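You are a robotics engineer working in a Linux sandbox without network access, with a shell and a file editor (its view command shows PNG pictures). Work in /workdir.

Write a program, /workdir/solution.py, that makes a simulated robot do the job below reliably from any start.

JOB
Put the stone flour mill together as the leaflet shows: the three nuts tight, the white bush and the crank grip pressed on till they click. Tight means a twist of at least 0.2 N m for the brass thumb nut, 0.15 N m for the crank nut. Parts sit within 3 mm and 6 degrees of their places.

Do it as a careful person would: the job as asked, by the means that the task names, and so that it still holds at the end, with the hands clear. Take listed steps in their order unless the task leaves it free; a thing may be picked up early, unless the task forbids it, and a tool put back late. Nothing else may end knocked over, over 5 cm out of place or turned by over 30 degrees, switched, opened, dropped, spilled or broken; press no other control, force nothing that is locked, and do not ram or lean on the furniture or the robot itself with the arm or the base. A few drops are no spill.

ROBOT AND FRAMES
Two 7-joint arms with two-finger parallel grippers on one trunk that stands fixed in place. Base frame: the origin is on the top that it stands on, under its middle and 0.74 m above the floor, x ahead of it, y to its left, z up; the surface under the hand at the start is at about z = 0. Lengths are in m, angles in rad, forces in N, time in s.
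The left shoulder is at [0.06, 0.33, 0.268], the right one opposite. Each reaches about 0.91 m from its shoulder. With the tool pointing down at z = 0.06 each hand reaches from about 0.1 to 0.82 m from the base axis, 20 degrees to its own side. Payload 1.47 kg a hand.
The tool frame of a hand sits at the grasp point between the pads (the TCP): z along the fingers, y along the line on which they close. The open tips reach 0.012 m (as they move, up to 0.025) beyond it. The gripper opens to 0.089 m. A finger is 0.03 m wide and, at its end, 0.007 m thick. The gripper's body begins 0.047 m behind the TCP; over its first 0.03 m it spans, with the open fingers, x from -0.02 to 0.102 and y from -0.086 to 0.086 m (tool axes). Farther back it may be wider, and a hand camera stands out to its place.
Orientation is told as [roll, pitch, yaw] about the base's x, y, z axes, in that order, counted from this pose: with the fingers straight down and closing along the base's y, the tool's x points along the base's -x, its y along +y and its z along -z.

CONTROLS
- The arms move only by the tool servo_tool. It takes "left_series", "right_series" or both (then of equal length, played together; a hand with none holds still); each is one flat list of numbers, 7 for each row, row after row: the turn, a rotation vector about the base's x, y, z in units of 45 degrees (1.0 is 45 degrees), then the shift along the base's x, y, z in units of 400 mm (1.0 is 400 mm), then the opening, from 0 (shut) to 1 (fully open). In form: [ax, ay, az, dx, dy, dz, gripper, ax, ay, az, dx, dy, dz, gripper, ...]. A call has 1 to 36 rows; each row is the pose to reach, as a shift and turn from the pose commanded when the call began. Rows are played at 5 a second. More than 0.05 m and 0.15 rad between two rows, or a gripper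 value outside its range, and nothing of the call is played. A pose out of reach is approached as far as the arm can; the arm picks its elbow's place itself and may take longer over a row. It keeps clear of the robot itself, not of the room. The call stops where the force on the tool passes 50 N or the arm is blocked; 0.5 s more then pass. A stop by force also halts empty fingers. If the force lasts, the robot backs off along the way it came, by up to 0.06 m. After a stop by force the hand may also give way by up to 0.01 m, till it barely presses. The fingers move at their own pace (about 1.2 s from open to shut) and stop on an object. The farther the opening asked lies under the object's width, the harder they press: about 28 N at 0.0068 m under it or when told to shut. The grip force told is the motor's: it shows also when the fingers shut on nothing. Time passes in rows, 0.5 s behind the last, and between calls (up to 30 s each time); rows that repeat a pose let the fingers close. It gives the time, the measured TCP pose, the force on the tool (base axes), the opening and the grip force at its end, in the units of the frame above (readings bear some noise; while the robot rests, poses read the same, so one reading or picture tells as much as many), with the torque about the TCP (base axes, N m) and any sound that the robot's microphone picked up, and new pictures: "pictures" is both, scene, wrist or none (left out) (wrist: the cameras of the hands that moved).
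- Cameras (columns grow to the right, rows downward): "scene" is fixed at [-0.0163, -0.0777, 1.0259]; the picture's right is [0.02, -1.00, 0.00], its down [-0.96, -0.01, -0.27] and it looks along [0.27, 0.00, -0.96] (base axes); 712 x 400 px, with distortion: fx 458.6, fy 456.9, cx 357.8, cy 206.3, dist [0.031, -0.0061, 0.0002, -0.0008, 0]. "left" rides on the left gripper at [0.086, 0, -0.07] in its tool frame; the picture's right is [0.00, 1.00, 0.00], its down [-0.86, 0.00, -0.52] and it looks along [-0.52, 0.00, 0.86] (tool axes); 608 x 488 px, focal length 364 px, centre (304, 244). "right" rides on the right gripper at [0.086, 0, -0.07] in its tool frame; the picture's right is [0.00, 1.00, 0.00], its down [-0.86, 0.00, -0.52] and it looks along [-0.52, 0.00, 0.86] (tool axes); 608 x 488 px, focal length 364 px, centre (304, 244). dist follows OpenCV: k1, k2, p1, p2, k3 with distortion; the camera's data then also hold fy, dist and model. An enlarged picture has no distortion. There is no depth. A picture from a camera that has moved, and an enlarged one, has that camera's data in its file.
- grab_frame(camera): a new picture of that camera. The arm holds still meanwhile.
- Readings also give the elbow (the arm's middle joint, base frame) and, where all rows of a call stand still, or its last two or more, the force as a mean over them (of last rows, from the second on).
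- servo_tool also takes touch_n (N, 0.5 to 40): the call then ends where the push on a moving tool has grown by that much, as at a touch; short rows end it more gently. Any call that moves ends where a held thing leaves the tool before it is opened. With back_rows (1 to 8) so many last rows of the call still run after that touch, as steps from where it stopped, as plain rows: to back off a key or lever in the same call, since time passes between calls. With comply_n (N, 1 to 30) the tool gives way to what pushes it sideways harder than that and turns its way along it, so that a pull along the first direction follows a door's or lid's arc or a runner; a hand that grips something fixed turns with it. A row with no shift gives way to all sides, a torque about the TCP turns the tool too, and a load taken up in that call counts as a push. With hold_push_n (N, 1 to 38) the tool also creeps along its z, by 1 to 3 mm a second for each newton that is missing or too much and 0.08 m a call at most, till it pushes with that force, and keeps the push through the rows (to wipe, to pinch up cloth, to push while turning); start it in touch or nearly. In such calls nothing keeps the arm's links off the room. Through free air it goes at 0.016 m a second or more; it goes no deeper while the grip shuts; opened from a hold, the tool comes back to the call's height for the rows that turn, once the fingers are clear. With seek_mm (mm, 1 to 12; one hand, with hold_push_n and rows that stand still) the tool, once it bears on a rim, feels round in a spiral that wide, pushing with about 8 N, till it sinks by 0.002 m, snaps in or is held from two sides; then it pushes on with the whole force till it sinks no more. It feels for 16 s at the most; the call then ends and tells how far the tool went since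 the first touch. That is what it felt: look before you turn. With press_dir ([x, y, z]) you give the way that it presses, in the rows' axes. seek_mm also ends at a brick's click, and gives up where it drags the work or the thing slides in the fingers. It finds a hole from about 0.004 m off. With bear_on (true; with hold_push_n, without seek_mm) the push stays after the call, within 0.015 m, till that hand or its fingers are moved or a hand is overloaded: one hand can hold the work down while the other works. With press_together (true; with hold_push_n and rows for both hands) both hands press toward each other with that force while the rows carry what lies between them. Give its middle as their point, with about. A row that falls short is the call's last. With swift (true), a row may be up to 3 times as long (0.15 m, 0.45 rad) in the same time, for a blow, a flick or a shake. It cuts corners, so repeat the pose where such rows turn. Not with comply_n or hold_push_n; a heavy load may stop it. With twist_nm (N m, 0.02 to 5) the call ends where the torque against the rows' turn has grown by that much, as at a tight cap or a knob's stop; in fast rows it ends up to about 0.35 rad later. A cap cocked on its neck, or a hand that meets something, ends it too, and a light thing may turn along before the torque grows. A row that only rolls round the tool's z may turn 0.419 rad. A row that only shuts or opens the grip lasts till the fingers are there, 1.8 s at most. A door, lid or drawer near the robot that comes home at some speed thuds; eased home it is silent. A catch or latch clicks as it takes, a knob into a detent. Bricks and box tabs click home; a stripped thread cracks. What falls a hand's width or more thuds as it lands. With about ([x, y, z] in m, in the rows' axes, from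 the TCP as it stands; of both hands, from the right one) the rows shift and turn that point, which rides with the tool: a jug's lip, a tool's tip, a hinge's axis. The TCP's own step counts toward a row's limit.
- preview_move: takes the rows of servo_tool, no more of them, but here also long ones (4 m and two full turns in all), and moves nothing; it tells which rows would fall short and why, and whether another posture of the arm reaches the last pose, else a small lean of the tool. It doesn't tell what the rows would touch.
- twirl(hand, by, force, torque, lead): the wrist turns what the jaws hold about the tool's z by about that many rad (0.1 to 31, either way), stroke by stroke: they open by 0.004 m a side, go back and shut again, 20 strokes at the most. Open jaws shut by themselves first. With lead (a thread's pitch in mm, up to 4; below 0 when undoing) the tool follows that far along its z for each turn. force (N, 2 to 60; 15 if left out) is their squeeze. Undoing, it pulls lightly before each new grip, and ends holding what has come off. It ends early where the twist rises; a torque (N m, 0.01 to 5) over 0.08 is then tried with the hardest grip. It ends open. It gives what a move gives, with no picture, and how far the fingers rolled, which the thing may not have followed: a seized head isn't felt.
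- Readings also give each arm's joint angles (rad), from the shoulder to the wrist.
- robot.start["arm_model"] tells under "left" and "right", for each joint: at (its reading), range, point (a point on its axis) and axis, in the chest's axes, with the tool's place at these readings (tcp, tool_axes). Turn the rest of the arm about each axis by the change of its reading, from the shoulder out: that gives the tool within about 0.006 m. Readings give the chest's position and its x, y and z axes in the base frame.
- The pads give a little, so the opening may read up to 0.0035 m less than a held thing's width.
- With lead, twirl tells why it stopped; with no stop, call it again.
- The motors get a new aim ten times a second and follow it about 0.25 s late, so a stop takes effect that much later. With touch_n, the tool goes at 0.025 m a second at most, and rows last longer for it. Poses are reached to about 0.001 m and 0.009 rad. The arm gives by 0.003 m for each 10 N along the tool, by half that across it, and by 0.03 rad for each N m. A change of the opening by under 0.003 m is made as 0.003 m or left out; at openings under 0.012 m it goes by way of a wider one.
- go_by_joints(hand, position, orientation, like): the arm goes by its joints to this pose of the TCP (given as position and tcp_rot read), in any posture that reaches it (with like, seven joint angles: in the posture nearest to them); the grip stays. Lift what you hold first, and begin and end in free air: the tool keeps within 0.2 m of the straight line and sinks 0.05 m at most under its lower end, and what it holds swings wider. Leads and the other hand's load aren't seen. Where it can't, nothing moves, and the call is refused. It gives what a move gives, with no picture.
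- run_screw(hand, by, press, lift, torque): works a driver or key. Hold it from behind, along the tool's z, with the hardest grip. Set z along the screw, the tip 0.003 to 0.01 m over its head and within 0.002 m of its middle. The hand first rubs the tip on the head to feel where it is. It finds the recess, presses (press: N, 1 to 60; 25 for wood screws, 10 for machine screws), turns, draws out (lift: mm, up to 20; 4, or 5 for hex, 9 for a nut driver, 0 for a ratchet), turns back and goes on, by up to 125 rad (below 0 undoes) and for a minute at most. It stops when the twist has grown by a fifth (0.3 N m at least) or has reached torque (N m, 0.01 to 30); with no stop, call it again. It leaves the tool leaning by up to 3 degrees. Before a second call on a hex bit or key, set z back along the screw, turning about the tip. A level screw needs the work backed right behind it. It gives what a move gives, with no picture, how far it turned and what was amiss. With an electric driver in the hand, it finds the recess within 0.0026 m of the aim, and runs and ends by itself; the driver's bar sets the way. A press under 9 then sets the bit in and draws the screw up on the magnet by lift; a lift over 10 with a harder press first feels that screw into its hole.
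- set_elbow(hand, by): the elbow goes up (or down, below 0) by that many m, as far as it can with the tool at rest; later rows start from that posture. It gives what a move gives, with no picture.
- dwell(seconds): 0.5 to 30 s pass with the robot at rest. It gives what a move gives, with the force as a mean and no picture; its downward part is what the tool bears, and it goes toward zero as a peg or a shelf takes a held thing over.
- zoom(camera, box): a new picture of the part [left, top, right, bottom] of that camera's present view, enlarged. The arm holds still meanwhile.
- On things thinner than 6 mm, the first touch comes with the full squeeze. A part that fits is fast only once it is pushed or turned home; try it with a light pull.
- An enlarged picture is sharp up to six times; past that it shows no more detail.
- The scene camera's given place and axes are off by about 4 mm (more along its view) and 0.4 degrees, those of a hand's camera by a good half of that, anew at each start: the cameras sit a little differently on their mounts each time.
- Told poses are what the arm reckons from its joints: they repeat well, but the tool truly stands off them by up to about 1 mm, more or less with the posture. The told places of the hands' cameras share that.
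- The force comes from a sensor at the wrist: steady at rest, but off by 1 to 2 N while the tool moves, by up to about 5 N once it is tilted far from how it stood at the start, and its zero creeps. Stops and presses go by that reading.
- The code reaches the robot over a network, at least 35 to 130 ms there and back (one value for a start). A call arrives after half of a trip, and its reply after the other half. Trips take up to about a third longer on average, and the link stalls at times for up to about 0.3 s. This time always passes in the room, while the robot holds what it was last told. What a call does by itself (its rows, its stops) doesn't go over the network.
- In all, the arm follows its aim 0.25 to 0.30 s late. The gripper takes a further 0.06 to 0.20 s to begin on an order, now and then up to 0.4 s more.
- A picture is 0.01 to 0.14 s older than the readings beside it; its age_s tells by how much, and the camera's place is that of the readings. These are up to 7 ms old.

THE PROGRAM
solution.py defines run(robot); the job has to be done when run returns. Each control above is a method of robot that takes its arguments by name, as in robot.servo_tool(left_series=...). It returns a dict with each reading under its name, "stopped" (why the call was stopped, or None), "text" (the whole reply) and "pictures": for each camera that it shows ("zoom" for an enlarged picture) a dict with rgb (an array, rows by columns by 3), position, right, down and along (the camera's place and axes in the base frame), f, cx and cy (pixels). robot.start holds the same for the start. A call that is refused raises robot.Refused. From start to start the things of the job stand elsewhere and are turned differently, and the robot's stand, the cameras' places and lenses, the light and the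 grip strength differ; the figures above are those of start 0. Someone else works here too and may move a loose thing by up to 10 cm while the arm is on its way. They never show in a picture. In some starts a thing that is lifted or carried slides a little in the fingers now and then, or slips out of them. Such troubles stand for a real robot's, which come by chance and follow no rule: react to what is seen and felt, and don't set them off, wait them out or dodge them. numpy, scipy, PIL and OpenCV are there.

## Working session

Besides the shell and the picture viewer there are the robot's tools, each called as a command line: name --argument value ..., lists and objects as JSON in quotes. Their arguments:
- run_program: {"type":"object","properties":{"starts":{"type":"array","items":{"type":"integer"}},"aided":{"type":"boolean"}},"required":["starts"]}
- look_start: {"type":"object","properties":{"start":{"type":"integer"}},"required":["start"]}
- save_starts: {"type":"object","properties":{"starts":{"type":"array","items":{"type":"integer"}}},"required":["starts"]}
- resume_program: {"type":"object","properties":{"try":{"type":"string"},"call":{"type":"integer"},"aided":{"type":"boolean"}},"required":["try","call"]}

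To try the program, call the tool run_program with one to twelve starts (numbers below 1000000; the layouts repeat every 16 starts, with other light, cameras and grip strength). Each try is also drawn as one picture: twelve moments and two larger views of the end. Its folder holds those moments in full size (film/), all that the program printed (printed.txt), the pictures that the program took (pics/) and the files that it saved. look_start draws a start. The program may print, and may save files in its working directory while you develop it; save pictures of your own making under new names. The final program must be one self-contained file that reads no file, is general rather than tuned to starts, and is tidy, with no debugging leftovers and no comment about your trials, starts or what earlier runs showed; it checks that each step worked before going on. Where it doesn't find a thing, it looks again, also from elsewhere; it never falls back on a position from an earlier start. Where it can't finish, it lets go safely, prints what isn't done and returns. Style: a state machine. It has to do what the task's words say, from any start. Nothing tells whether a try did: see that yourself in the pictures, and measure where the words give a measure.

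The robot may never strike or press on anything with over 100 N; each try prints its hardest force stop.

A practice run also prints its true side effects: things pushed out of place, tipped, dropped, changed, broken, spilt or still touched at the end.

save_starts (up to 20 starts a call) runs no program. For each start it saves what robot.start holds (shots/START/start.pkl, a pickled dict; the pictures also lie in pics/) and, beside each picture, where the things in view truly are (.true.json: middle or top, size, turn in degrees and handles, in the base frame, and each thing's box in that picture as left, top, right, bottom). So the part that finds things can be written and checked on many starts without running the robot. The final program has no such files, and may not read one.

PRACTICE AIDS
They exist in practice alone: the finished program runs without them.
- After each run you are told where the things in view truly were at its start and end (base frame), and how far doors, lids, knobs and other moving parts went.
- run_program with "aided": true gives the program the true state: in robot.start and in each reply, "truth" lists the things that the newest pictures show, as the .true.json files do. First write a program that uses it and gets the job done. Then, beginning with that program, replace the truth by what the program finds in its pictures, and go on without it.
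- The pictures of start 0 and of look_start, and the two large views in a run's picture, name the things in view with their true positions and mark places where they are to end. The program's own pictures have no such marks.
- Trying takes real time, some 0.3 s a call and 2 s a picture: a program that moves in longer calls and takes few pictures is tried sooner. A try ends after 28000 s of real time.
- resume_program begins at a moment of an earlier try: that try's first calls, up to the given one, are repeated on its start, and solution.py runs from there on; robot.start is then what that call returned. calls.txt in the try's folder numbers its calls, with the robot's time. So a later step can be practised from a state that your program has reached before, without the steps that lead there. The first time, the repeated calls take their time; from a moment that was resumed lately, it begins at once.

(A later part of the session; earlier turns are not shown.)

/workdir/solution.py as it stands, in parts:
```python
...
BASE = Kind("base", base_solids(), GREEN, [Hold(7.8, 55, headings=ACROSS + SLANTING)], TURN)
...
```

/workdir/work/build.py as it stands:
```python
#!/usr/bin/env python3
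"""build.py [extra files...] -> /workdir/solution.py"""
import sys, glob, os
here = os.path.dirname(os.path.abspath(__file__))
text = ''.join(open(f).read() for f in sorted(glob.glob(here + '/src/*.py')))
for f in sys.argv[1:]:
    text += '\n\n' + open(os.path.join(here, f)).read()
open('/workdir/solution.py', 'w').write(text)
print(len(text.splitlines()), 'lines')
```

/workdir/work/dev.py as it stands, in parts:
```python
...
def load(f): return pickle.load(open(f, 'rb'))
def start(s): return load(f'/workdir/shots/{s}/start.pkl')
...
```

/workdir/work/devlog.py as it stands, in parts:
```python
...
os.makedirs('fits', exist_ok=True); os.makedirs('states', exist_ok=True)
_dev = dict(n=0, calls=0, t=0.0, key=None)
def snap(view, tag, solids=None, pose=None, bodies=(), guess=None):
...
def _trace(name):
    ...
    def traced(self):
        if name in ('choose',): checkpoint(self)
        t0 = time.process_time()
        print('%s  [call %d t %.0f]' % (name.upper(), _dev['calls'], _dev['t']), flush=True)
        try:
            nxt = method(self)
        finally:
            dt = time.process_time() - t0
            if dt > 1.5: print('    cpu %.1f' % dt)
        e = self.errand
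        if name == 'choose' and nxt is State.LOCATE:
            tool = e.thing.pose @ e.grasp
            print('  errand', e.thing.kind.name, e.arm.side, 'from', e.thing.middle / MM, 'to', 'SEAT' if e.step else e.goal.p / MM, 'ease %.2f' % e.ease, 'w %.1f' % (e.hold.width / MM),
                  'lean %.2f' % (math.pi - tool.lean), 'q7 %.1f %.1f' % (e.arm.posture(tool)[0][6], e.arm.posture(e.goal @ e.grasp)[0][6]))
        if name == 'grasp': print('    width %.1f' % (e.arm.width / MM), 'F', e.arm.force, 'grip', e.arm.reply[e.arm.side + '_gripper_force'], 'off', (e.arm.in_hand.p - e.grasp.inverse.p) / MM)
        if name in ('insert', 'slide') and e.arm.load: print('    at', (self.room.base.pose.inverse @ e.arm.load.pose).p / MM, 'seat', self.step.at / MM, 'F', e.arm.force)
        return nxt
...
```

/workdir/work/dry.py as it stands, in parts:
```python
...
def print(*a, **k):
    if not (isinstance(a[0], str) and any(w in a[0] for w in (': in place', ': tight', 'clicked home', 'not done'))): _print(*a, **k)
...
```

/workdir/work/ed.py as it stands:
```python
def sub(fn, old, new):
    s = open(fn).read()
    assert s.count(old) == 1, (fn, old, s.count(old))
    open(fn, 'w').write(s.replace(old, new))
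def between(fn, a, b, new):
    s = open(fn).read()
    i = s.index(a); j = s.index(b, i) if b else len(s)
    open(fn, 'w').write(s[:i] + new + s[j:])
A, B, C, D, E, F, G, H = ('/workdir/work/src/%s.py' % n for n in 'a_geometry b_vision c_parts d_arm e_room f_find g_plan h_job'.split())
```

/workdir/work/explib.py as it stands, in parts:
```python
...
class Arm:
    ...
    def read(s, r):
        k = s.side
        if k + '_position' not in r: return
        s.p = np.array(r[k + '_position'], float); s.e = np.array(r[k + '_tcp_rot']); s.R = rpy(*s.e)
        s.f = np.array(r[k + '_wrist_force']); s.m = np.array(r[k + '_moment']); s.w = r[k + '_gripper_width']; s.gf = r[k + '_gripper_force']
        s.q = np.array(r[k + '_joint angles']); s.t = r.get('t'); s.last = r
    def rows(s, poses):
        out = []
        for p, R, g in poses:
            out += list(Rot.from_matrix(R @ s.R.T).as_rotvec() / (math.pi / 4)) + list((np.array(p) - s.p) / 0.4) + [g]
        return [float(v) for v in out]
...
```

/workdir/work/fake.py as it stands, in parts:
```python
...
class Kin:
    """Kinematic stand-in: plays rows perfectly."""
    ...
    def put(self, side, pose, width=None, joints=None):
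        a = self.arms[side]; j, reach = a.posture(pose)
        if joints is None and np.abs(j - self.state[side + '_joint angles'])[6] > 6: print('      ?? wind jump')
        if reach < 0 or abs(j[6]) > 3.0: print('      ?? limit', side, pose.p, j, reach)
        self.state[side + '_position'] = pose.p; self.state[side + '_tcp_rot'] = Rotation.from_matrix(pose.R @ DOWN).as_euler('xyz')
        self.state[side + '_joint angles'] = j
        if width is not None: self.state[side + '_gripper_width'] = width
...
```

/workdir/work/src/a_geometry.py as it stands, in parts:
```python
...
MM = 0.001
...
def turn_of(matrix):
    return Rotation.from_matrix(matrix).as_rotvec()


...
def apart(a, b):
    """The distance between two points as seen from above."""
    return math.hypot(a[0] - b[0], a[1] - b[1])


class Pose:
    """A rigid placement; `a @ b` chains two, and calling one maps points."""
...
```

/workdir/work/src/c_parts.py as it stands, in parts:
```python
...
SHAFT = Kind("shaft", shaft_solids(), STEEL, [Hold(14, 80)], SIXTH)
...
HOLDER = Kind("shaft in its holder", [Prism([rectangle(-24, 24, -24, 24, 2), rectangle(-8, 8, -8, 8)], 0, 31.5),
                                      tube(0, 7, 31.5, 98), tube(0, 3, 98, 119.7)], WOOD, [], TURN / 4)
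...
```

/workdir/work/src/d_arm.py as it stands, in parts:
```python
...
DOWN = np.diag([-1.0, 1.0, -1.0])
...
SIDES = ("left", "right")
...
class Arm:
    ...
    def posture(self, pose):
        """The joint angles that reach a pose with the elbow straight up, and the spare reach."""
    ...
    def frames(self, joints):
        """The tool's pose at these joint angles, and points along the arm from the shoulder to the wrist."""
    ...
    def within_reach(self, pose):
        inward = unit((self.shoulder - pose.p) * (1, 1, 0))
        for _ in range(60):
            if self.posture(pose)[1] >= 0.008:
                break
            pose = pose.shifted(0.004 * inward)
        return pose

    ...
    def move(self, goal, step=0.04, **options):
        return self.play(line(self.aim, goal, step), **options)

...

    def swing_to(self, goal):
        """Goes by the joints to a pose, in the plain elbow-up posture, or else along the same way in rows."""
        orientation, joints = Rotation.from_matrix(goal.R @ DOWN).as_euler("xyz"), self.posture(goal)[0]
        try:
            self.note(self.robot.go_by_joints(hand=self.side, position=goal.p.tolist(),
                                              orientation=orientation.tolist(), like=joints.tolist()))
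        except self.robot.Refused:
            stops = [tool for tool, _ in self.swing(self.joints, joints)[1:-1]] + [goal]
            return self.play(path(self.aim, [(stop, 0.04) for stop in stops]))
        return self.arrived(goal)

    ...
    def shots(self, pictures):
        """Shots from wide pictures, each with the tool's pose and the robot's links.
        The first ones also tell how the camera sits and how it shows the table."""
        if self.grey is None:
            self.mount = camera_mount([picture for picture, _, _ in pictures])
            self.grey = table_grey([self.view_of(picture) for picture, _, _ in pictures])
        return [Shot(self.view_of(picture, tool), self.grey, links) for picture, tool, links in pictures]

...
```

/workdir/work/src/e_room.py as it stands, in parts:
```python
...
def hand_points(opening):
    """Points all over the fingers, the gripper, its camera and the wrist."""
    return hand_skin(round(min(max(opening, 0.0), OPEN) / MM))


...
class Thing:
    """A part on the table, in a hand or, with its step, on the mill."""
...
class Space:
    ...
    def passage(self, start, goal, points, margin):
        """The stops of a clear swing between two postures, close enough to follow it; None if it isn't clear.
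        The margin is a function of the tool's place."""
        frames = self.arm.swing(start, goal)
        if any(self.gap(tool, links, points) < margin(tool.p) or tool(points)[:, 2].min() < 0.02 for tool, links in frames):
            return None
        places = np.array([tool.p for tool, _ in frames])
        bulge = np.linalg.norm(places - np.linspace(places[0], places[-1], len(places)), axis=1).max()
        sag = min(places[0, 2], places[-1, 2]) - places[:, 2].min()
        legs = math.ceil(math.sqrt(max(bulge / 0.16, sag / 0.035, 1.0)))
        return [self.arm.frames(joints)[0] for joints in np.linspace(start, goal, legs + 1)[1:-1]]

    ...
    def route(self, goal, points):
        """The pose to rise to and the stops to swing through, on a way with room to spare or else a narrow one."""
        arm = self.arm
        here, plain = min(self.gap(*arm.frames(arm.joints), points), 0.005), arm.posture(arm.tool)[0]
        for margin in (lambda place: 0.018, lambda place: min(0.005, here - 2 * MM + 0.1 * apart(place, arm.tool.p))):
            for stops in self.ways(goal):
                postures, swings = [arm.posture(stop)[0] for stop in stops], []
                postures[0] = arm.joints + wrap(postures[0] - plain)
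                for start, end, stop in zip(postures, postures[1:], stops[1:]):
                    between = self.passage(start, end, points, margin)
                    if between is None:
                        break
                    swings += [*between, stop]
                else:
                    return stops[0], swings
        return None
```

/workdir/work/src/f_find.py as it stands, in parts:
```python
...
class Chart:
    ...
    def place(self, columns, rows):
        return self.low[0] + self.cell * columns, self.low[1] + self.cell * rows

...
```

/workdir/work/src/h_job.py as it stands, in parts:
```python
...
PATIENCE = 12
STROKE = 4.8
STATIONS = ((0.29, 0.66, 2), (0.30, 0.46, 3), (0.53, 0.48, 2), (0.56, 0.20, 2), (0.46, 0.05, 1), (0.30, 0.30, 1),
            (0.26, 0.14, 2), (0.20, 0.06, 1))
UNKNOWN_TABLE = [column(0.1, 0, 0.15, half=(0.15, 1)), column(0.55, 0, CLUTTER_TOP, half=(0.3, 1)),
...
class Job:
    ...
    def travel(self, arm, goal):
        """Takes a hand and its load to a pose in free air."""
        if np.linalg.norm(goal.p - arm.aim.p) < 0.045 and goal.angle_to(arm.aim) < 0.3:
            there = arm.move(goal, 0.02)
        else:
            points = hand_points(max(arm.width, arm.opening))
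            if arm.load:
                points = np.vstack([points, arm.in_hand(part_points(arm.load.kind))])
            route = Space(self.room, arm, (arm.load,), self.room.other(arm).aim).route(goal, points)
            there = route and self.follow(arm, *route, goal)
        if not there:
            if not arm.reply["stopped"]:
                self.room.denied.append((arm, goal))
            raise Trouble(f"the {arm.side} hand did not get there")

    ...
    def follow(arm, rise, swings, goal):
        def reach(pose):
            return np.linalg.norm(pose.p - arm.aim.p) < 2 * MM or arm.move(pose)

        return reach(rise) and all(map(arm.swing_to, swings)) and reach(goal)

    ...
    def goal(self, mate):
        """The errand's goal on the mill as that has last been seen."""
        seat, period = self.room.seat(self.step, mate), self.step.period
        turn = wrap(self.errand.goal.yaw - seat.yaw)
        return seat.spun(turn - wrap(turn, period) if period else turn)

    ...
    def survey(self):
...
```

```bash
cd /workdir/work; cat > t11.py <<'EOF'
from why import *
for s in range(16):
    d = load(glob.glob(f'/workdir/runs/02[67]_start{s + 16}')[0] + '/survey.pkl')['start']; e = start(s)
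    print(s, *('%s %s %s' % (side[0], np.round(d[side + '_position'], 2), np.round(d[side + '_joint angles'], 1)) for side in SIDES), 'same' if np.allclose(d['left_joint angles'], e['left_joint angles'], atol=0.05) else 'diff')
EOF
python3 t11.py
```

```text
0 l [0.36 0.15 0.34] [ 0.8 -0.4 -0.2  2.1 -0.1  1.4 -2.5] r [ 0.37 -0.12  0.31] [ 1.1 -0.4 -0.4  2.2 -0.2  1.4 -2.4] diff
1 l [0.35 0.17 0.36] [ 0.8 -0.5 -0.2  2.1 -0.1  1.5 -2.5] r [ 0.37 -0.12  0.36] [ 1.1 -0.4 -0.4  2.  -0.1  1.5 -2.4] diff
2 l [0.41 0.21 0.26] [ 1.7 -0.8 -1.   2.2 -0.6  1.4 -2.2] r [ 0.37 -0.13  0.32] [ 1.1 -0.4 -0.4  2.1 -0.2  1.4 -2.4] diff
3 l [0.38 0.1  0.31] [ 0.9 -0.3 -0.2  2.1 -0.1  1.3 -2.5] r [ 0.41 -0.22  0.29] [ 1.3 -0.6 -0.8  2.2 -0.4  1.4 -2.4] diff
4 l [0.43 0.16 0.27] [ 1.2 -0.3 -0.7  2.1 -0.2  1.2 -2.6] r [ 0.36 -0.14  0.36] [ 1.1 -0.5 -0.4  2.1 -0.2  1.5 -2.4] diff
5 l [0.42 0.2  0.28] [ 0.7 -0.3 -0.3  2.2 -0.1  1.2 -2.7] r [ 0.36 -0.17  0.35] [ 1.1 -0.5 -0.4  2.1 -0.2  1.5 -2.4] diff
6 l [0.46 0.   0.34] [ 0.5  0.2  0.2  1.5 -0.   1.5 -2.4] r [ 0.39 -0.4   0.33] [-0.9 -0.6  0.5  2.2  0.3  1.5  2.6] diff
7 l [0.38 0.08 0.3 ] [ 0.7 -0.2 -0.1  2.1 -0.   1.3 -2.5] r [ 0.44 -0.3   0.26] [ 1.3 -0.7 -1.   2.2 -0.6  1.4 -2.5] diff
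8 l [0.37 0.28 0.31] [ 1.4 -1.  -0.8  2.3 -0.6  1.7 -2.3] r [ 0.39 -0.05  0.3 ] [ 0.6 -0.2  0.1  2.   0.   1.3 -2.5] diff
9 l [0.41 0.31 0.27] [ 1.  -0.6 -0.8  2.3 -0.4  1.3 -2.7] r [ 0.38 -0.09  0.33] [ 0.8 -0.3 -0.2  2.  -0.   1.4 -2.5] diff
10 l [0.37 0.13 0.34] [ 0.8 -0.4 -0.2  2.1 -0.1  1.4 -2.5] r [ 0.36 -0.15  0.32] [ 1.1 -0.5 -0.4  2.2 -0.2  1.4 -2.4] same
11 l [0.37 0.12 0.35] [ 0.8 -0.4 -0.2  2.  -0.1  1.5 -2.5] r [ 0.41 -0.21  0.28] [ 1.3 -0.6 -0.8  2.2 -0.4  1.4 -2.4] diff
12 l [0.38 0.08 0.29] [ 0.7 -0.2 -0.1  2.1 -0.   1.3 -2.5] r [ 0.38 -0.26  0.35] [ 1.3 -0.8 -0.7  2.1 -0.5  1.6 -2.4] diff
13 l [0.38 0.26 0.3 ] [ 1.3 -0.8 -0.8  2.3 -0.5  1.5 -2.4] r [ 0.39 -0.04  0.29] [ 0.7 -0.1  0.1  2.   0.   1.3 -2.4] diff
14 l [0.32 0.03 0.37] [ 0.7 -0.3  0.2  1.9  0.   1.5 -2.3] r [ 0.37 -0.28  0.32] [ 1.2 -0.9 -0.7  2.3 -0.5  1.6 -2.4] diff
15 l [0.37 0.12 0.34] [ 0.8 -0.3 -0.2  2.1 -0.1  1.4 -2.5] r [ 0.36 -0.15  0.33] [ 1.1 -0.5 -0.4  2.2 -0.2  1.4 -2.4] same
```

```bash
cd /workdir/work; python3 - <<'EOF'
from ed import *
sub(E, '''        """The stops of a clear swing between two postures, close enough to follow it; None if it isn't clear.
        The margin is a function of the tool's place."""''', '''        """The stops (pose and joints) within a clear swing between two postures, close enough to follow it;
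        None if it isn't clear. The margin is a function of the tool's place."""''')
sub(E, "return [self.arm.frames(joints)[0] for joints in np.linspace(start, goal, legs + 1)[1:-1]]", "return [(self.arm.frames(joints)[0], joints) for joints in np.linspace(start, goal, legs + 1)[1:-1]]")
sub(E, "swings += [*between, stop]", "swings += [*between, (stop, end)]")
sub(D, '''    def swing_to(self, goal):
        """Goes by the joints to a pose, in the plain elbow-up posture, or else along the same way in rows."""
        orientation, joints = Rotation.from_matrix(goal.R @ DOWN).as_euler("xyz"), self.posture(goal)[0]
''', '''    def swing_to(self, goal, joints):
        """Goes by the joints to a pose and posture, or else along the same way in rows."""
        orientation = Rotation.from_matrix(goal.R @ DOWN).as_euler("xyz")
''')
sub(H, "return reach(rise) and all(map(arm.swing_to, swings)) and reach(goal)", "return reach(rise) and all(itertools.starmap(arm.swing_to, swings)) and reach(goal)")
sub(H, '''        else:
            points = hand_points(max(arm.width, arm.opening))
''', '''        else:
            if abs(arm.joints[2]) > ELBOW_OUT:
                arm.move(arm.within_reach(Pose((*arm.aim.p[:2], 0.52), arm.aim.R)))
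            points = hand_points(max(arm.width, arm.opening))
''')
sub(H, "STROKE = 4.8\n", "STROKE = 4.8\nELBOW_OUT = 1.4\n")
s = open('fake.py').read()
s = s.replace("        if joints is None and np.abs", """        if joints is not None: j = np.array(joints)
        elif abs(self.state[side + '_joint angles'][2]) > 0.01:
            j0 = np.array(self.state[side + '_joint angles'])
            def miss(q): t = a.frames(q)[0]; return np.r_[t.p - pose.p, turn_of(t.R @ pose.R.T), 0.003 * (q - j0)]
            j = least_squares(miss, j0).x
        if joints is None and np.abs""")
open('fake.py', 'w').write(s)
EOF
python3 dry.py 9,8,7,3 | grep "layout\|=>\|NO R\|grip\|found no\|??"
```

```text
layout 9
   crank grip: crank grip left from [0.4  0.42] to (array([0.54, 0.22]), -90) ease 0.40 w 25 lean 0.60 cpu 1
   => finished True trips 24 sim 580 calls 355 cpu 14
layout 8
   crank grip: crank grip right from [0.27 0.31] to (array([0.26, 0.29]), 91) ease 0.78 w 25 lean 0.20 cpu 0
   crank grip: crank grip left from [0.26 0.31] to (array([0.47, 0.06]), 60) ease 0.45 w 25 lean 0.60 cpu 1
   => finished True trips 25 sim 545 calls 348 cpu 12
layout 7
   crank grip: crank grip left from [0.23 0.13] to (array([0.27, 0.11]), -174) ease 1.18 w 25 lean 0.00 cpu 0
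   crank grip: crank grip right from [0.25 0.1 ] to (array([0.38, 0.07]), -30) ease 0.52 w 25 lean 0.60 cpu 0
   => finished True trips 25 sim 564 calls 356 cpu 14
layout 3
   crank grip: crank grip left from [0.36 0.26] to (array([0.33, 0.14]), 41) ease 1.21 w 25 lean 0.00 cpu 0
   crank grip: crank grip left from [0.34 0.15] to (array([0.5 , 0.06]), -120) ease 0.55 w 25 lean 0.60 cpu 1
   => finished True trips 25 sim 532 calls 340 cpu 12
```

```bash
cd /workdir/work; cat > t15.py <<'EOF'
from why import *
import sys
class Off(Job):
    def photograph(self, arm):
        return arm.shots([(p, Pose(*t), l) for p, t, l in self.saved[arm.side]])
for s in map(int, sys.argv[1].split(',')):
    rb = Kin(s); job = Off(rb); job.saved = load(glob.glob(f'/workdir/runs/02[67]_start{s + 16}')[0] + '/survey.pkl'); t0 = time.time()
    nxt = job.survey(); errs = []
    old = [Thing(KINDS[n], Pose(p, R)) for n, p, R in load(f'/workdir/work/cache/found{s}.pkl')]
    for t in job.room.things:
        o = min((o for o in old if o.kind is (HOLDER if t.kind is SHAFT else t.kind)), key=lambda o: apart(o.middle, t.middle))
        errs.append((round(apart(o.middle, t.middle) / MM, 1), t.kind.name))
    import resource
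    print(s, nxt, len(job.room.things), sorted(errs)[-2:], 'cpu %.0f' % (time.time() - t0), 'clutter', len(job.room.clutter), 'MB', resource.getrusage(0).ru_maxrss // 1000, flush=True)
EOF
python3 t15.py 0,1,2,3,4,5,6,7 > a.txt 2>&1 & python3 t15.py 8,9,10,11,12,13,14,15 > b.txt 2>&1; wait; cat a.txt b.txt
```

```text
0 State.CHOOSE 20 [(0.0, 'spring'), (0.0, 'washer')] cpu 21 clutter 1176 MB 285
1 State.CHOOSE 20 [(0.0, 'spring'), (0.0, 'washer')] cpu 18 clutter 1111 MB 289
2 State.CHOOSE 20 [(0.0, 'spring'), (0.0, 'washer')] cpu 19 clutter 1080 MB 292
3 State.CHOOSE 20 [(0.0, 'washer'), (0.4, 'crank grip')] cpu 17 clutter 1132 MB 292
4 State.CHOOSE 20 [(0.0, 'spring'), (0.0, 'washer')] cpu 18 clutter 1219 MB 292
5 State.CHOOSE 20 [(0.0, 'spring'), (0.0, 'washer')] cpu 19 clutter 1214 MB 292
6 State.CHOOSE 20 [(0.0, 'spring'), (0.0, 'washer')] cpu 17 clutter 822 MB 292
7 State.CHOOSE 20 [(0.0, 'spring'), (0.0, 'washer')] cpu 16 clutter 1153 MB 293
8 State.CHOOSE 20 [(0.0, 'spring'), (0.0, 'washer')] cpu 19 clutter 1151 MB 274
9 State.CHOOSE 20 [(0.0, 'spring'), (0.0, 'washer')] cpu 17 clutter 1175 MB 280
10 State.CHOOSE 20 [(0.0, 'spring'), (0.0, 'washer')] cpu 17 clutter 1094 MB 283
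11 State.CHOOSE 20 [(0.0, 'spring'), (0.0, 'washer')] cpu 17 clutter 1137 MB 283
12 State.CHOOSE 20 [(0.0, 'spring'), (0.0, 'washer')] cpu 19 clutter 1118 MB 284
13 State.CHOOSE 20 [(0.0, 'spring'), (0.0, 'washer')] cpu 20 clutter 1211 MB 288
14 State.CHOOSE 20 [(0.0, 'spring'), (0.0, 'washer')] cpu 17 clutter 1125 MB 290
15 State.CHOOSE 20 [(0.0, 'spring'), (0.0, 'washer')] cpu 17 clutter 1096 MB 293
```

```bash
cd /workdir/work; df -h /workdir | tail -1; du -sh /workdir/runs; python3 - <<'EOF'
s = open('devlog.py').read()
s = s.replace("""        t0 = time.process_time()
        print('%s  [call %d t %.0f]' % (name.upper(), _dev['calls'], _dev['t']), flush=True)
""", """        t0 = time.process_time(); _dev['snaps'] = name != 'survey'
        print('%s  [call %d t %.0f real %.0f]' % (name.upper(), _dev['calls'], _dev['t'], time.time() - _T0), flush=True)
        if time.time() - _T0 > _LIMIT or (name == 'survey' and self.surveys >= _SURVEYS): print('DEV STOP'); return None
""")
s = s.replace("""        e = self.errand
        if name == 'choose' and""", """        e = self.errand
        if name == 'survey':
            for t in self.room.loose + [t for t in self.room.things if t.kind is BASE]: print('    thing %-12s' % t.kind.name, t.middle / MM, 'yaw %.0f lean %.2f' % (math.degrees(t.pose.yaw), t.pose.lean))
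        if name == 'choose' and""")
s = s.replace("_dev = dict(", "_T0, _LIMIT, _SURVEYS = time.time(), 5400, 4\n_dev = dict(")
open('devlog.py', 'w').write(s)
EOF
python3 build.py devlog.py; python3 -c "
import ast; ast.parse(open('/workdir/solution.py').read())"; python3 -m pyflakes /workdir/solution.py 2>&1 | head
```

```text
/dev/vda        252G  2.9G   79G   4% /
1.4G	/workdir/runs
2368 lines
python3.13: No module named pyflakes
```

run_program --starts '[32,33,34,35,36,37,38,39,40,41,42,43]'

```text
start 32: the program ran to its end; ended at 434 s after 257 calls; force stops 0; side effects: fm drawer is still touched; picture: runs/028_start32/film.png
truly, at the start (base frame, m): mill base middle [0.313, 0.021, 0.06], turned 7.0 degrees; flour drawer middle [0.187, -0.285, 0.017], turned -141.0 degrees; cork pad middle [0.133, 0.039, 0.004], turned 16.0 degrees; stone spring middle [0.182, 0.167, 0.008], turned 134.0 degrees; runner stone middle [0.103, 0.164, 0.01], turned -118.0 degrees; stone casing middle [0.588, 0.067, 0.026], turned -161.0 degrees; mill pillar middle [0.32, -0.136, 0.027], turned 153.0 degrees; mill pillar middle [0.317, -0.077, 0.027], turned 51.0 degrees; mill bridge middle [0.481, 0.043, 0.004], turned 79.0 degrees; grain hopper middle [0.375, -0.322, 0.028], turned -171.0 degrees; hopper lid middle [0.319, -0.222, 0.007], turned 124.0 degrees; drive shaft middle [0.377, 0.125, 0.062], turned -120.0 degrees; mill crank middle [0.413, -0.182, 0.013], turned -87.0 degrees; crank washer middle [0.453, 0.235, 0.003], turned -80.0 degrees; brass thumb nut middle [0.075, -0.087, 0.009], turned 62.0 degrees; brass thumb nut middle [0.206, -0.181, 0.009], turned -85.0 degrees
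truly, at the end (base frame, m): mill base middle [0.313, 0.021, 0.06], turned 7.0 degrees; flour drawer middle [0.327, -0.095, 0.034], turned 7.0 degrees; cork pad middle [0.313, 0.021, 0.055], turned 28.0 degrees; stone casing middle [0.588, 0.067, 0.026], turned -161.0 degrees; mill pillar middle [0.184, -0.056, 0.027], turned -176.0 degrees; mill pillar middle [0.184, 0.008, 0.027], turned 21.0 degrees; mill bridge middle [0.481, 0.043, 0.004], turned 79.0 degrees; grain hopper middle [0.375, -0.322, 0.028], turned -171.0 degrees; hopper lid middle [0.319, -0.222, 0.007], turned 124.0 degrees; mill crank middle [0.413, -0.182, 0.013], turned -87.0 degrees; crank washer middle [0.453, 0.235, 0.003], turned -80.0 degrees; brass thumb nut middle [0.075, -0.087, 0.009], turned 62.0 degrees; brass thumb nut middle [0.206, -0.181, 0.009], turned -85.0 degrees; shaft bush middle [0.394, -0.09, 0.008], turned -124.0 degrees; crank nut middle [0.662, 0.05, 0.009], turned -162.0 degrees; crank grip middle [0.301, 0.268, 0.012], turned -90.0 degrees
205 go_by_joints {'stopped (left hand)': 'the held thing left the tool; the commanded pose is now the measured one'}
drawer: could not bring it over the mill and measure both: the left hand did not get there
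RECOVER  [call 205 t 341 real 552]
SEARCH  [call 206 t 342 real 553]
drawer: the drawer is not where it was
SURVEY  [call 206 t 342 real 553]
    cpu 12.3
    thing spring       [180.16 168.85   6.75] yaw -0 lean 0.00
    thing bed stone    [172.85 271.1    8.  ] yaw 0 lean 0.00
    thing runner stone [102.85 163.45  10.  ] yaw 0 lean 0.00
    thing pillar       [184.11   8.22  26.5 ] yaw -30 lean 0.00
    thing pillar       [183.92 -56.09  26.5 ] yaw 30 lean 0.00
    thing casing       [587.83  67.12  26.5 ] yaw 0 lean 0.00
    thing bridge       [481.27  43.63   3.75] yaw 78 lean 0.00
    thing brass nut    [ 206.17 -181.25    8.5 ] yaw 0 lean 0.00
    thing brass nut    [ 75.23 -87.15   8.5 ] yaw -0 lean 0.00
    thing hopper       [ 375.11 -321.68   28.  ] yaw 0 lean 0.00
    thing shaft        [377.17 125.52  62.85] yaw 60 lean 0.00
    thing lid          [ 318.98 -221.72    6.95] yaw -0 lean 0.00
    thing bush         [394.12 -90.57   7.95] yaw 0 lean 0.00
    thing crank        [ 413.27 -181.35   12.65] yaw -86 lean 0.00
    thing crank nut    [661.71  49.43   8.6 ] yaw -0 lean 0.00
    thing washer       [452.69 234.98   2.4 ] yaw -0 lean 0.00
    thing crank grip   [301.03 267.87  11.84] yaw 90 lean 1.52
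    thing drawer       [ 224.06 -269.8    16.3 ] yaw 150 lean 0.00
    thing base         [313.26  20.86  59.65] yaw 7 lean 0.00
[call 241 t 397] 
CHOOSE  [call 241 t 397 real 647]
  errand drawer left from [ 224.06 -269.8    16.3 ] to SEAT ease 0.76 w 11.6 lean 0.00 q7 2.3 -0.5
LOCATE  [call 241 t 397 real 647]
    fit 037 drawer       d [ 0.69  0.16 -0.  ] turn [ 0.  -0.   0.1] share 0.74 n 268
    fit 038 drawer       d [ -7.87 -12.01   0.  ] turn [ 0.  -0.   4.4] share 0.24 n 298
GRASP  [call 248 t 422 real 677]
    fit 039 drawer       d [-0.24 -0.47  0.  ] turn [ 0.  -0.   0.3] share 0.69 n 125
    fit 040 drawer       d [ 0.5  -0.25 -0.34] turn [0.  0.1 0.3] share 0.81 n 124
    width 12.0 F [ 0.3  0.2 -0.4] grip 28.5 off [-0.37  0.17  0.29]
ALIGN  [call 252 t 428 real 684]
    fit 041 drawer       d [ 0.02 -0.11 -0.03] turn [0.  0.1 0.1] share 0.78 n 124
    fit 042 base         d [0. 0. 0.] turn [0. 0. 0.] share 0.00 n 0
SEARCH  [call 257 t 434 real 696]
drawer: the base is not where it was
SURVEY  [call 257 t 434 real 696]
DEV STOP

start 33: the program ran to its end; ended at 431 s after 252 calls; force stops 0; side effects: fm drawer is still touched; picture: runs/028_start33/film.png
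truly, at the start (base frame, m): mill base middle [0.359, 0.024, 0.06], turned -86.0 degrees; flour drawer middle [0.121, -0.011, 0.017], turned 88.0 degrees; cork pad middle [0.183, 0.135, 0.004], turned 169.0 degrees; stone spring middle [0.426, 0.338, 0.008], turned -161.0 degrees; runner stone middle [0.579, 0.12, 0.01], turned 179.0 degrees; stone casing middle [0.308, 0.233, 0.026], turned -158.0 degrees; mill pillar middle [0.279, -0.079, 0.027], turned 80.0 degrees; mill pillar middle [0.494, -0.041, 0.027], turned -86.0 degrees; mill bridge middle [0.264, 0.35, 0.004], turned -2.0 degrees; grain hopper middle [0.48, 0.156, 0.028], turned 150.0 degrees; hopper lid middle [0.425, -0.242, 0.007], turned -95.0 degrees; drive shaft middle [0.453, 0.065, 0.062], turned -77.0 degrees; mill crank middle [0.302, -0.166, 0.013], turned 43.0 degrees; crank washer middle [0.443, 0.423, 0.003], turned -1.0 degrees; brass thumb nut middle [0.262, 0.044, 0.009], turned 31.0 degrees; shaft bush middle [0.237, -0.042, 0.008], turned 0.0 degrees
truly, at the end (base frame, m): mill base middle [0.359, 0.024, 0.06], turned -86.0 degrees; flour drawer middle [0.243, 0.016, 0.031], turned -87.0 degrees; cork pad middle [0.359, 0.025, 0.055], turned 142.0 degrees; stone spring middle [0.426, 0.338, 0.008], turned -161.0 degrees; stone casing middle [0.308, 0.233, 0.026], turned -158.0 degrees; mill pillar middle [0.279, -0.079, 0.027], turned 80.0 degrees; mill pillar middle [0.494, -0.041, 0.027], turned -86.0 degrees; mill bridge middle [0.264, 0.35, 0.004], turned -2.0 degrees; grain hopper middle [0.48, 0.156, 0.028], turned 150.0 degrees; hopper lid middle [0.425, -0.242, 0.007], turned -95.0 degrees; drive shaft middle [0.453, 0.065, 0.062], turned -77.0 degrees; mill crank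 middle [0.302, -0.166, 0.013], turned 43.0 degrees; crank washer middle [0.368, 0.452, 0.003], turned 2.0 degrees; brass thumb nut middle [0.28, 0.152, 0.009], turned 62.0 degrees; brass thumb nut middle [0.059, -0.137, 0.009], turned 71.0 degrees; shaft bush middle [0.237, -0.042, 0.008], turned 0.0 degrees
ommanded pose is now the measured one'}
drawer: could not bring it over the mill and measure both: the left hand did not get there
RECOVER  [call 201 t 349 real 616]
SEARCH  [call 202 t 350 real 617]
drawer: the drawer is not where it was
SURVEY  [call 202 t 350 real 617]
    cpu 5.5
    thing spring       [426.61 339.09   6.75] yaw -0 lean 0.00
    thing bed stone    [ 49.11 159.33   8.  ] yaw 0 lean 0.00
    thing runner stone [579.22 120.52  10.  ] yaw -0 lean 0.00
    thing pillar       [279.82 -79.29  26.5 ] yaw -0 lean 0.00
    thing pillar       [494.61 -41.75  26.5 ] yaw 0 lean 0.00
    thing casing       [307.65 233.01  26.5 ] yaw 0 lean 0.00
    thing bridge       [264.26 349.53   3.75] yaw -3 lean 0.00
    thing brass nut    [280.09 152.     8.5 ] yaw 30 lean 0.00
    thing brass nut    [  59.33 -136.94    8.5 ] yaw 0 lean 0.00
    thing hopper       [479.57 156.01  28.  ] yaw -0 lean 0.00
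    thing shaft        [453.28  64.92  62.85] yaw 11 lean 0.00
    thing lid          [ 425.07 -242.24    6.95] yaw 0 lean 0.00
    thing crank        [ 302.06 -166.52   12.65] yaw 43 lean 0.00
    thing crank nut    [442.52 272.68   8.6 ] yaw 0 lean 0.00
    thing bush         [237.75 -42.33   7.95] yaw -0 lean 0.00
    thing washer       [442.45 422.93   2.4 ] yaw -0 lean 0.00
    thing crank grip   [544.38 301.83  11.84] yaw 151 lean 1.52
    thing drawer       [456.14 502.76  16.3 ] yaw -3 lean 0.00
    thing base         [358.9   24.03  59.65] yaw -86 lean 0.00
[call 237 t 403] 
CHOOSE  [call 237 t 403 real 691]
  errand drawer left from [456.14 502.76  16.3 ] to SEAT ease 0.51 w 11.6 lean 0.00 q7 -1.9 -2.1
LOCATE  [call 237 t 403 real 691]
    fit 039 drawer       d [-0.9  -0.69  0.  ] turn [ 0. -0. -0.] share 0.80 n 281
    fit 040 drawer       d [-0.56 11.92  0.  ] turn [ 0.  -0.  -3.7] share 0.19 n 296
GRASP  [call 243 t 419 real 709]
    fit 041 drawer       d [-0.47  0.38  0.  ] turn [-0.   0.   0.5] share 0.74 n 116
    fit 042 drawer       d [ 0.05  0.   -0.26] turn [-0.  -0.3 -0. ] share 0.79 n 117
    width 11.9 F [-0.6 -0.2 -0.1] grip 26.8 off [-0.57 -0.07  0.19]
ALIGN  [call 247 t 425 real 719]
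    fit 043 drawer       d [-0.24 -0.1   0.53] turn [-0.2  0.2  0.1] share 0.51 n 116
    fit 044 drawer       d [-0.26  0.04  3.81] turn [ 0.   5.4 -0.1] share 0.60 n 115
    fit 045 base         d [0. 0. 0.] turn [0. 0. 0.] share 0.00 n 0
SEARCH  [call 252 t 431 real 730]
drawer: the base is not where it was
SURVEY  [call 252 t 431 real 730]
DEV STOP

start 34: the program ran to its end; ended at 278 s after 179 calls; force stops 0; side effects: fm drawer is still touched; picture: runs/028_start34/film.png
truly, at the start (base frame, m): mill base middle [0.324, 0.064, 0.06], turned -20.0 degrees; flour drawer middle [0.327, -0.062, 0.017], turned -87.0 degrees; cork pad middle [0.333, 0.209, 0.004], turned -18.0 degrees; bed stone middle [0.446, 0.229, 0.008], turned -96.0 degrees; stone spring middle [0.155, 0.134, 0.008], turned -23.0 degrees; runner stone middle [0.45, -0.051, 0.01], turned -81.0 degrees; stone casing middle [0.198, 0.26, 0.026], turned 26.0 degrees; mill pillar middle [0.134, -0.251, 0.027], turned -5.0 degrees; mill pillar middle [0.144, -0.204, 0.027], turned -9.0 degrees; mill bridge middle [0.48, 0.355, 0.004], turned -73.0 degrees; grain hopper middle [0.12, 0.001, 0.028], turned 83.0 degrees; hopper lid middle [0.374, -0.192, 0.007], turned -28.0 degrees; drive shaft middle [0.471, 0.11, 0.062], turned -66.0 degrees; mill crank middle [0.411, -0.287, 0.013], turned 156.0 degrees; crank washer middle [0.203, 0.432, 0.003], turned 87.0 degrees; brass thumb nut middle [0.508, -0.298, 0.009], turned 2.0 degrees
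truly, at the end (base frame, m): mill base middle [0.324, 0.064, 0.06], turned -20.0 degrees; flour drawer middle [0.283, -0.044, 0.026], turned -21.0 degrees; cork pad middle [0.324, 0.064, 0.055], turned -24.0 degrees; bed stone middle [0.446, 0.229, 0.008], turned -96.0 degrees; stone spring middle [0.155, 0.134, 0.008], turned -23.0 degrees; runner stone middle [0.45, -0.051, 0.01], turned -81.0 degrees; stone casing middle [0.198, 0.26, 0.026], turned 26.0 degrees; mill pillar middle [0.134, -0.251, 0.027], turned -5.0 degrees; mill pillar middle [0.144, -0.204, 0.027], turned -9.0 degrees; mill bridge middle [0.48, 0.355, 0.004], turned -73.0 degrees; grain hopper middle [0.12, 0.001, 0.028], turned 83.0 degrees; hopper lid middle [0.374, -0.192, 0.007], turned -28.0 degrees; drive shaft middle [0.471, 0.11, 0.062], turned -66.0 degrees; mill crank middle [0.411, -0.287, 0.013], turned 156.0 degrees; crank washer middle [0.203, 0.432, 0.003], turned 87.0 degrees; brass thumb nut middle [0.508, -0.298, 0.009], turned 2.0 degrees
ing shaft        [470.85 108.88  62.85] yaw 23 lean 0.00
    thing lid          [ 374.36 -192.42    6.95] yaw 0 lean 0.00
    thing crank        [ 411.57 -288.28   12.65] yaw 156 lean 0.00
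    thing washer       [203.3  431.99   2.4 ] yaw 0 lean 0.00
    thing crank nut    [394.59 420.14   8.6 ] yaw -0 lean 0.00
    thing crank grip   [586.11 151.07  11.84] yaw -93 lean 1.52
    thing bush         [ 387.99 -355.49    7.95] yaw 0 lean 0.00
    thing base         [323.91  63.68  59.65] yaw -20 lean 0.00
ALIGN  [call 135 t 211 real 428]
    fit 015 drawer       d [0.24 0.02 0.03] turn [ 0.   0.3 -0.1] share 0.40 n 444
    fit 016 drawer       d [-1.83 -0.27  6.93] turn [-0.  -4.5 -0.5] share 0.50 n 454
    fit 017 base         d [0. 0. 0.] turn [0. 0. 0.] share 0.00 n 0
SEARCH  [call 139 t 215 real 437]
drawer: the base is not where it was
SURVEY  [call 139 t 215 real 437]
    cpu 4.7
    thing drawer       [ 301.37 -770.33  317.65] yaw -151 lean 0.08
    thing spring       [153.55 134.28   6.75] yaw 0 lean 0.00
    thing bed stone    [445.43 228.31   8.  ] yaw -0 lean 0.00
    thing runner stone [450.39 -51.39  10.  ] yaw 0 lean 0.00
    thing pillar       [ 143.27 -204.01   26.5 ] yaw 0 lean 0.00
    thing pillar       [ 134.22 -251.44   26.5 ] yaw 0 lean 0.00
    thing casing       [197.89 260.11  26.5 ] yaw 0 lean 0.00
    thing bridge       [479.52 353.75   3.75] yaw 108 lean 0.00
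    thing brass nut    [ 160.95 -141.15    8.5 ] yaw 0 lean 0.00
    thing brass nut    [ 507.74 -297.71    8.5 ] yaw 0 lean 0.00
    thing hopper       [120.2    0.74  28.  ] yaw -0 lean 0.00
    thing shaft        [470.85 108.88  62.85] yaw 23 lean 0.00
    thing lid          [ 374.36 -192.42    6.95] yaw 0 lean 0.00
    thing crank        [ 411.57 -288.28   12.65] yaw 156 lean 0.00
    thing washer       [203.3  431.99   2.4 ] yaw 0 lean 0.00
    thing crank nut    [394.59 420.14   8.6 ] yaw -0 lean 0.00
    thing crank grip   [586.11 151.07  11.84] yaw -93 lean 1.52
    thing bush         [ 387.99 -355.49    7.95] yaw 0 lean 0.00
    thing base         [323.91  63.68  59.65] yaw -20 lean 0.00
ALIGN  [call 173 t 269 real 553]
    fit 018 drawer       d [-0.46 -0.04  0.06] turn [0.  0.6 0.1] share 0.42 n 455
    fit 019 drawer       d [ 0.6  -0.06  6.24] turn [  0.2 -11.9   0.4] share 0.59 n 497
    fit 020 base         d [0. 0. 0.] turn [0. 0. 0.] share 0.00 n 0
SEARCH  [call 179 t 278 real 574]
drawer: the base is not where it was
SURVEY  [call 179 t 278 real 574]
DEV STOP

start 35: the program ran to its end; ended at 304 s after 176 calls; force stops 0; side effects: none; picture: runs/028_start35/film.png
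truly, at the start (base frame, m): mill base middle [0.353, -0.084, 0.06], turned 114.0 degrees; flour drawer middle [0.298, -0.255, 0.017], turned 88.0 degrees; stone spring middle [0.426, 0.22, 0.008], turned 138.0 degrees; runner stone middle [0.493, 0.283, 0.01], turned -140.0 degrees; stone casing middle [0.416, 0.081, 0.026], turned -83.0 degrees; mill pillar middle [0.429, -0.282, 0.027], turned 139.0 degrees; mill pillar middle [0.387, -0.283, 0.027], turned 53.0 degrees; mill bridge middle [0.546, 0.113, 0.004], turned 44.0 degrees; hopper lid middle [0.188, -0.405, 0.007], turned 26.0 degrees; drive shaft middle [0.477, -0.044, 0.062], turned -64.0 degrees; mill crank middle [0.429, -0.221, 0.013], turned 151.0 degrees; brass thumb nut middle [0.214, -0.157, 0.009], turned 72.0 degrees; brass thumb nut middle [0.193, -0.084, 0.009], turned -1.0 degrees; shaft bush middle [0.272, -0.398, 0.008], turned -82.0 degrees; crank nut middle [0.263, 0.087, 0.009], turned 36.0 degrees; crank grip middle [0.357, 0.264, 0.012], turned 74.0 degrees
truly, at the end (base frame, m): mill base middle [0.343, -0.081, 0.06], turned 116.0 degrees; flour drawer middle [0.298, -0.255, 0.017], turned 88.0 degrees; cork pad middle [0.156, 0.273, 0.004], turned 73.0 degrees; bed stone middle [0.163, 0.0, 0.008], turned 26.0 degrees; stone spring middle [0.426, 0.22, 0.008], turned 138.0 degrees; runner stone middle [0.493, 0.283, 0.01], turned -140.0 degrees; stone casing middle [0.416, 0.081, 0.026], turned -83.0 degrees; mill pillar middle [0.429, -0.282, 0.027], turned 139.0 degrees; mill pillar middle [0.387, -0.283, 0.027], turned 53.0 degrees; mill bridge middle [0.546, 0.113, 0.004], turned 44.0 degrees; grain hopper middle [0.115, -0.082, 0.028], turned -1.0 degrees; hopper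 lid middle [0.188, -0.405, 0.007], turned 26.0 degrees; drive shaft middle [0.477, -0.044, 0.062], turned -64.0 degrees; mill crank middle [0.429, -0.221, 0.013], turned 151.0 degrees; crank washer middle [0.204, 0.141, 0.003], turned -126.0 degrees; brass thumb nut middle [0.214, -0.157, 0.009], turned 72.0 degrees
e         d [0.05 0.04 0.13] turn [ 0.2 -0.3 -0. ] share 0.89 n 673
    !! call 130 servo_tool {'stopped in row 3 (right hand)': 'the held thing left the tool; the commanded pose is now the measured one'}
cork pad: could not pick it up: it did not come along
RECOVER  [call 130 t 232 real 391]
SEARCH  [call 132 t 235 real 395]
cork pad: the base is not where it was
SURVEY  [call 132 t 235 real 395]
    cpu 2.5
    thing cork pad     [155.87 273.53   4.  ] yaw 0 lean 0.00
    thing drawer       [ 297.71 -255.52   16.3 ] yaw 88 lean 0.00
    thing spring       [427.22 219.69   6.75] yaw -0 lean 0.00
    thing bed stone    [163.06   0.39   8.  ] yaw -0 lean 0.00
    thing runner stone [492.57 282.    10.  ] yaw -0 lean 0.00
    thing pillar       [ 386.91 -283.9    26.5 ] yaw 0 lean 0.00
    thing pillar       [ 428.07 -282.23   26.5 ] yaw -0 lean 0.00
    thing casing       [415.62  80.71  26.5 ] yaw 0 lean 0.00
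    thing bridge       [545.65 113.09   3.75] yaw 45 lean 0.00
    thing brass nut    [192.83 -84.42   8.5 ] yaw -0 lean 0.00
    thing brass nut    [ 213.69 -157.47    8.5 ] yaw 0 lean 0.00
    thing hopper       [115.21 -82.4   28.  ] yaw -0 lean 0.00
    thing shaft        [476.59 -44.74  62.85] yaw 26 lean 0.00
    thing lid          [ 187.   -405.57    6.95] yaw -0 lean 0.00
    thing bush         [ 270.92 -398.04    7.95] yaw -0 lean 0.00
    thing crank        [ 428.99 -221.6    12.65] yaw 152 lean 0.00
    thing washer       [203.65 141.24   2.4 ] yaw 0 lean 0.00
    thing crank nut    [263.14  87.25   8.6 ] yaw -0 lean 0.00
    thing crank grip   [356.62 264.01  11.84] yaw -107 lean 1.52
    thing base         [343.96 -85.34  59.65] yaw 117 lean 0.00
[call 167 t 286] 
CHOOSE  [call 167 t 286 real 468]
  errand base left from [343.96 -85.34  59.65] to [318.79 -64.64   0.  ] ease 1.24 w 7.8 lean 0.00 q7 -0.7 -0.6
LOCATE  [call 167 t 286 real 468]
    fit 010 base         d [-0.19  0.52 -0.  ] turn [-0.  -0.  -0.1] share 0.81 n 700
GRASP  [call 170 t 293 real 477]
    fit 011 base         d [ 0.04 -0.07 -0.  ] turn [ 0.   0.  -0.1] share 0.69 n 574
    fit 012 base         d [-0.11 -0.03  0.58] turn [ 0.   0.  -0.1] share 0.80 n 574
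    !! short left [ 3.32 -6.17 10.15] [ 0.34 -0.08  0.11] angle 0.03 [ 0.9   0.23  0.08  2.07 -0.04  0.8  -0.71]
cork pad: could not pick it up: it did not come along
RECOVER  [call 174 t 301 real 489]
SEARCH  [call 176 t 304 real 493]
cork pad: the base is not where it was
SURVEY  [call 176 t 304 real 493]
DEV STOP

start 36: the program ran to its end; ended at 345 s after 214 calls; force stops 0; side effects: fm drawer is still touched; picture: runs/028_start36/film.png
truly, at the start (base frame, m): mill base middle [0.351, 0.034, 0.06], turned -91.0 degrees; flour drawer middle [0.21, -0.175, 0.017], turned -88.0 degrees; cork pad middle [0.244, -0.087, 0.004], turned 160.0 degrees; bed stone middle [0.204, 0.232, 0.008], turned 166.0 degrees; stone spring middle [0.367, 0.357, 0.008], turned 139.0 degrees; runner stone middle [0.301, 0.318, 0.01], turned -53.0 degrees; stone casing middle [0.303, 0.214, 0.026], turned -118.0 degrees; mill pillar middle [0.209, -0.34, 0.027], turned 119.0 degrees; mill pillar middle [0.3, -0.258, 0.027], turned -79.0 degrees; mill bridge middle [0.413, 0.24, 0.004], turned -67.0 degrees; grain hopper middle [0.133, -0.025, 0.028], turned 25.0 degrees; hopper lid middle [0.385, -0.365, 0.007], turned -179.0 degrees; drive shaft middle [0.489, 0.081, 0.062], turned -56.0 degrees; mill crank middle [0.4, -0.173, 0.013], turned 34.0 degrees; crank washer middle [0.272, 0.06, 0.003], turned 35.0 degrees; brass thumb nut middle [0.166, -0.254, 0.009], turned 156.0 degrees
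truly, at the end (base frame, m): mill base middle [0.351, 0.034, 0.06], turned -91.0 degrees; flour drawer middle [0.232, 0.036, 0.033], turned -90.0 degrees; cork pad middle [0.351, 0.034, 0.055], turned 159.0 degrees; bed stone middle [0.204, 0.232, 0.008], turned 166.0 degrees; stone spring middle [0.367, 0.357, 0.008], turned 139.0 degrees; runner stone middle [0.301, 0.318, 0.01], turned -53.0 degrees; mill pillar middle [0.209, -0.34, 0.027], turned 119.0 degrees; mill pillar middle [0.3, -0.258, 0.027], turned -79.0 degrees; mill bridge middle [0.413, 0.24, 0.004], turned -67.0 degrees; grain hopper middle [0.133, -0.025, 0.028], turned 25.0 degrees; hopper lid middle [0.385, -0.365, 0.007], turned -179.0 degrees; drive shaft middle [0.489, 0.081, 0.062], turned -56.0 degrees; mill crank middle [0.4, -0.173, 0.013], turned 34.0 degrees; brass thumb nut middle [0.166, -0.254, 0.009], turned 156.0 degrees; brass thumb nut middle [0.415, -0.25, 0.009], turned 152.0 degrees; shaft bush middle [0.222, -0.411, 0.008], turned -2.0 degrees
   8.5 ] yaw 0 lean 0.00
    thing brass nut    [ 166.01 -254.      8.5 ] yaw 0 lean 0.00
    thing hopper       [133.18 -25.09  28.  ] yaw -0 lean 0.00
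    thing shaft        [489.42  80.49  62.85] yaw 34 lean 0.00
    thing lid          [ 384.95 -364.5     6.95] yaw 0 lean 0.00
    thing bush         [ 221.85 -411.11    7.95] yaw 0 lean 0.00
    thing crank        [ 399.72 -173.43   12.65] yaw 34 lean 0.00
    thing washer       [311.95 151.55   2.4 ] yaw -90 lean 0.00
    thing crank nut    [193.32 121.39   8.6 ] yaw -0 lean 0.00
    thing crank grip   [603.83  87.75  11.84] yaw 156 lean 1.52
    thing base         [350.05  34.2   59.65] yaw -90 lean 0.00
ALIGN  [call 171 t 275 real 543]
    fit 026 drawer       d [-0.21 -0.13 -0.44] turn [-0.1  0.7  0. ] share 0.68 n 460
    fit 027 base         d [0. 0. 0.] turn [0. 0. 0.] share 0.00 n 0
SEARCH  [call 175 t 281 real 556]
drawer: the base is not where it was
SURVEY  [call 175 t 281 real 556]
    cpu 3.7
    thing drawer       [303.36 772.42 324.6 ] yaw -29 lean 0.00
    thing spring       [367.58 357.44   6.75] yaw 0 lean 0.00
    thing bed stone    [204.06 231.75   8.  ] yaw -0 lean 0.00
    thing runner stone [300.86 317.8   10.  ] yaw 0 lean 0.00
    thing pillar       [ 209.28 -340.36   26.5 ] yaw 0 lean 0.00
    thing pillar       [ 300.01 -258.35   26.5 ] yaw 0 lean 0.00
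    thing casing       [303.07 214.11  26.5 ] yaw 0 lean 0.00
    thing bridge       [412.98 239.51   3.75] yaw 114 lean 0.00
    thing brass nut    [ 415.3  -249.45    8.5 ] yaw 0 lean 0.00
    thing brass nut    [ 166.01 -254.      8.5 ] yaw 0 lean 0.00
    thing hopper       [133.18 -25.09  28.  ] yaw -0 lean 0.00
    thing shaft        [489.42  80.49  62.85] yaw 34 lean 0.00
    thing lid          [ 384.95 -364.5     6.95] yaw 0 lean 0.00
    thing bush         [ 221.85 -411.11    7.95] yaw 0 lean 0.00
    thing crank        [ 399.72 -173.43   12.65] yaw 34 lean 0.00
    thing washer       [311.95 151.55   2.4 ] yaw -90 lean 0.00
    thing crank nut    [193.32 121.39   8.6 ] yaw -0 lean 0.00
    thing crank grip   [603.83  87.75  11.84] yaw 156 lean 1.52
    thing base         [350.05  34.2   59.65] yaw -90 lean 0.00
ALIGN  [call 209 t 336 real 677]
    fit 028 drawer       d [ 0.11 -0.11 -0.21] turn [-0.1  0.5 -0.1] share 0.59 n 460
    fit 029 base         d [0. 0. 0.] turn [0. 0. 0.] share 0.00 n 0
    cpu 1.5
SEARCH  [call 214 t 345 real 699]
drawer: the base is not where it was
SURVEY  [call 214 t 345 real 699]
DEV STOP

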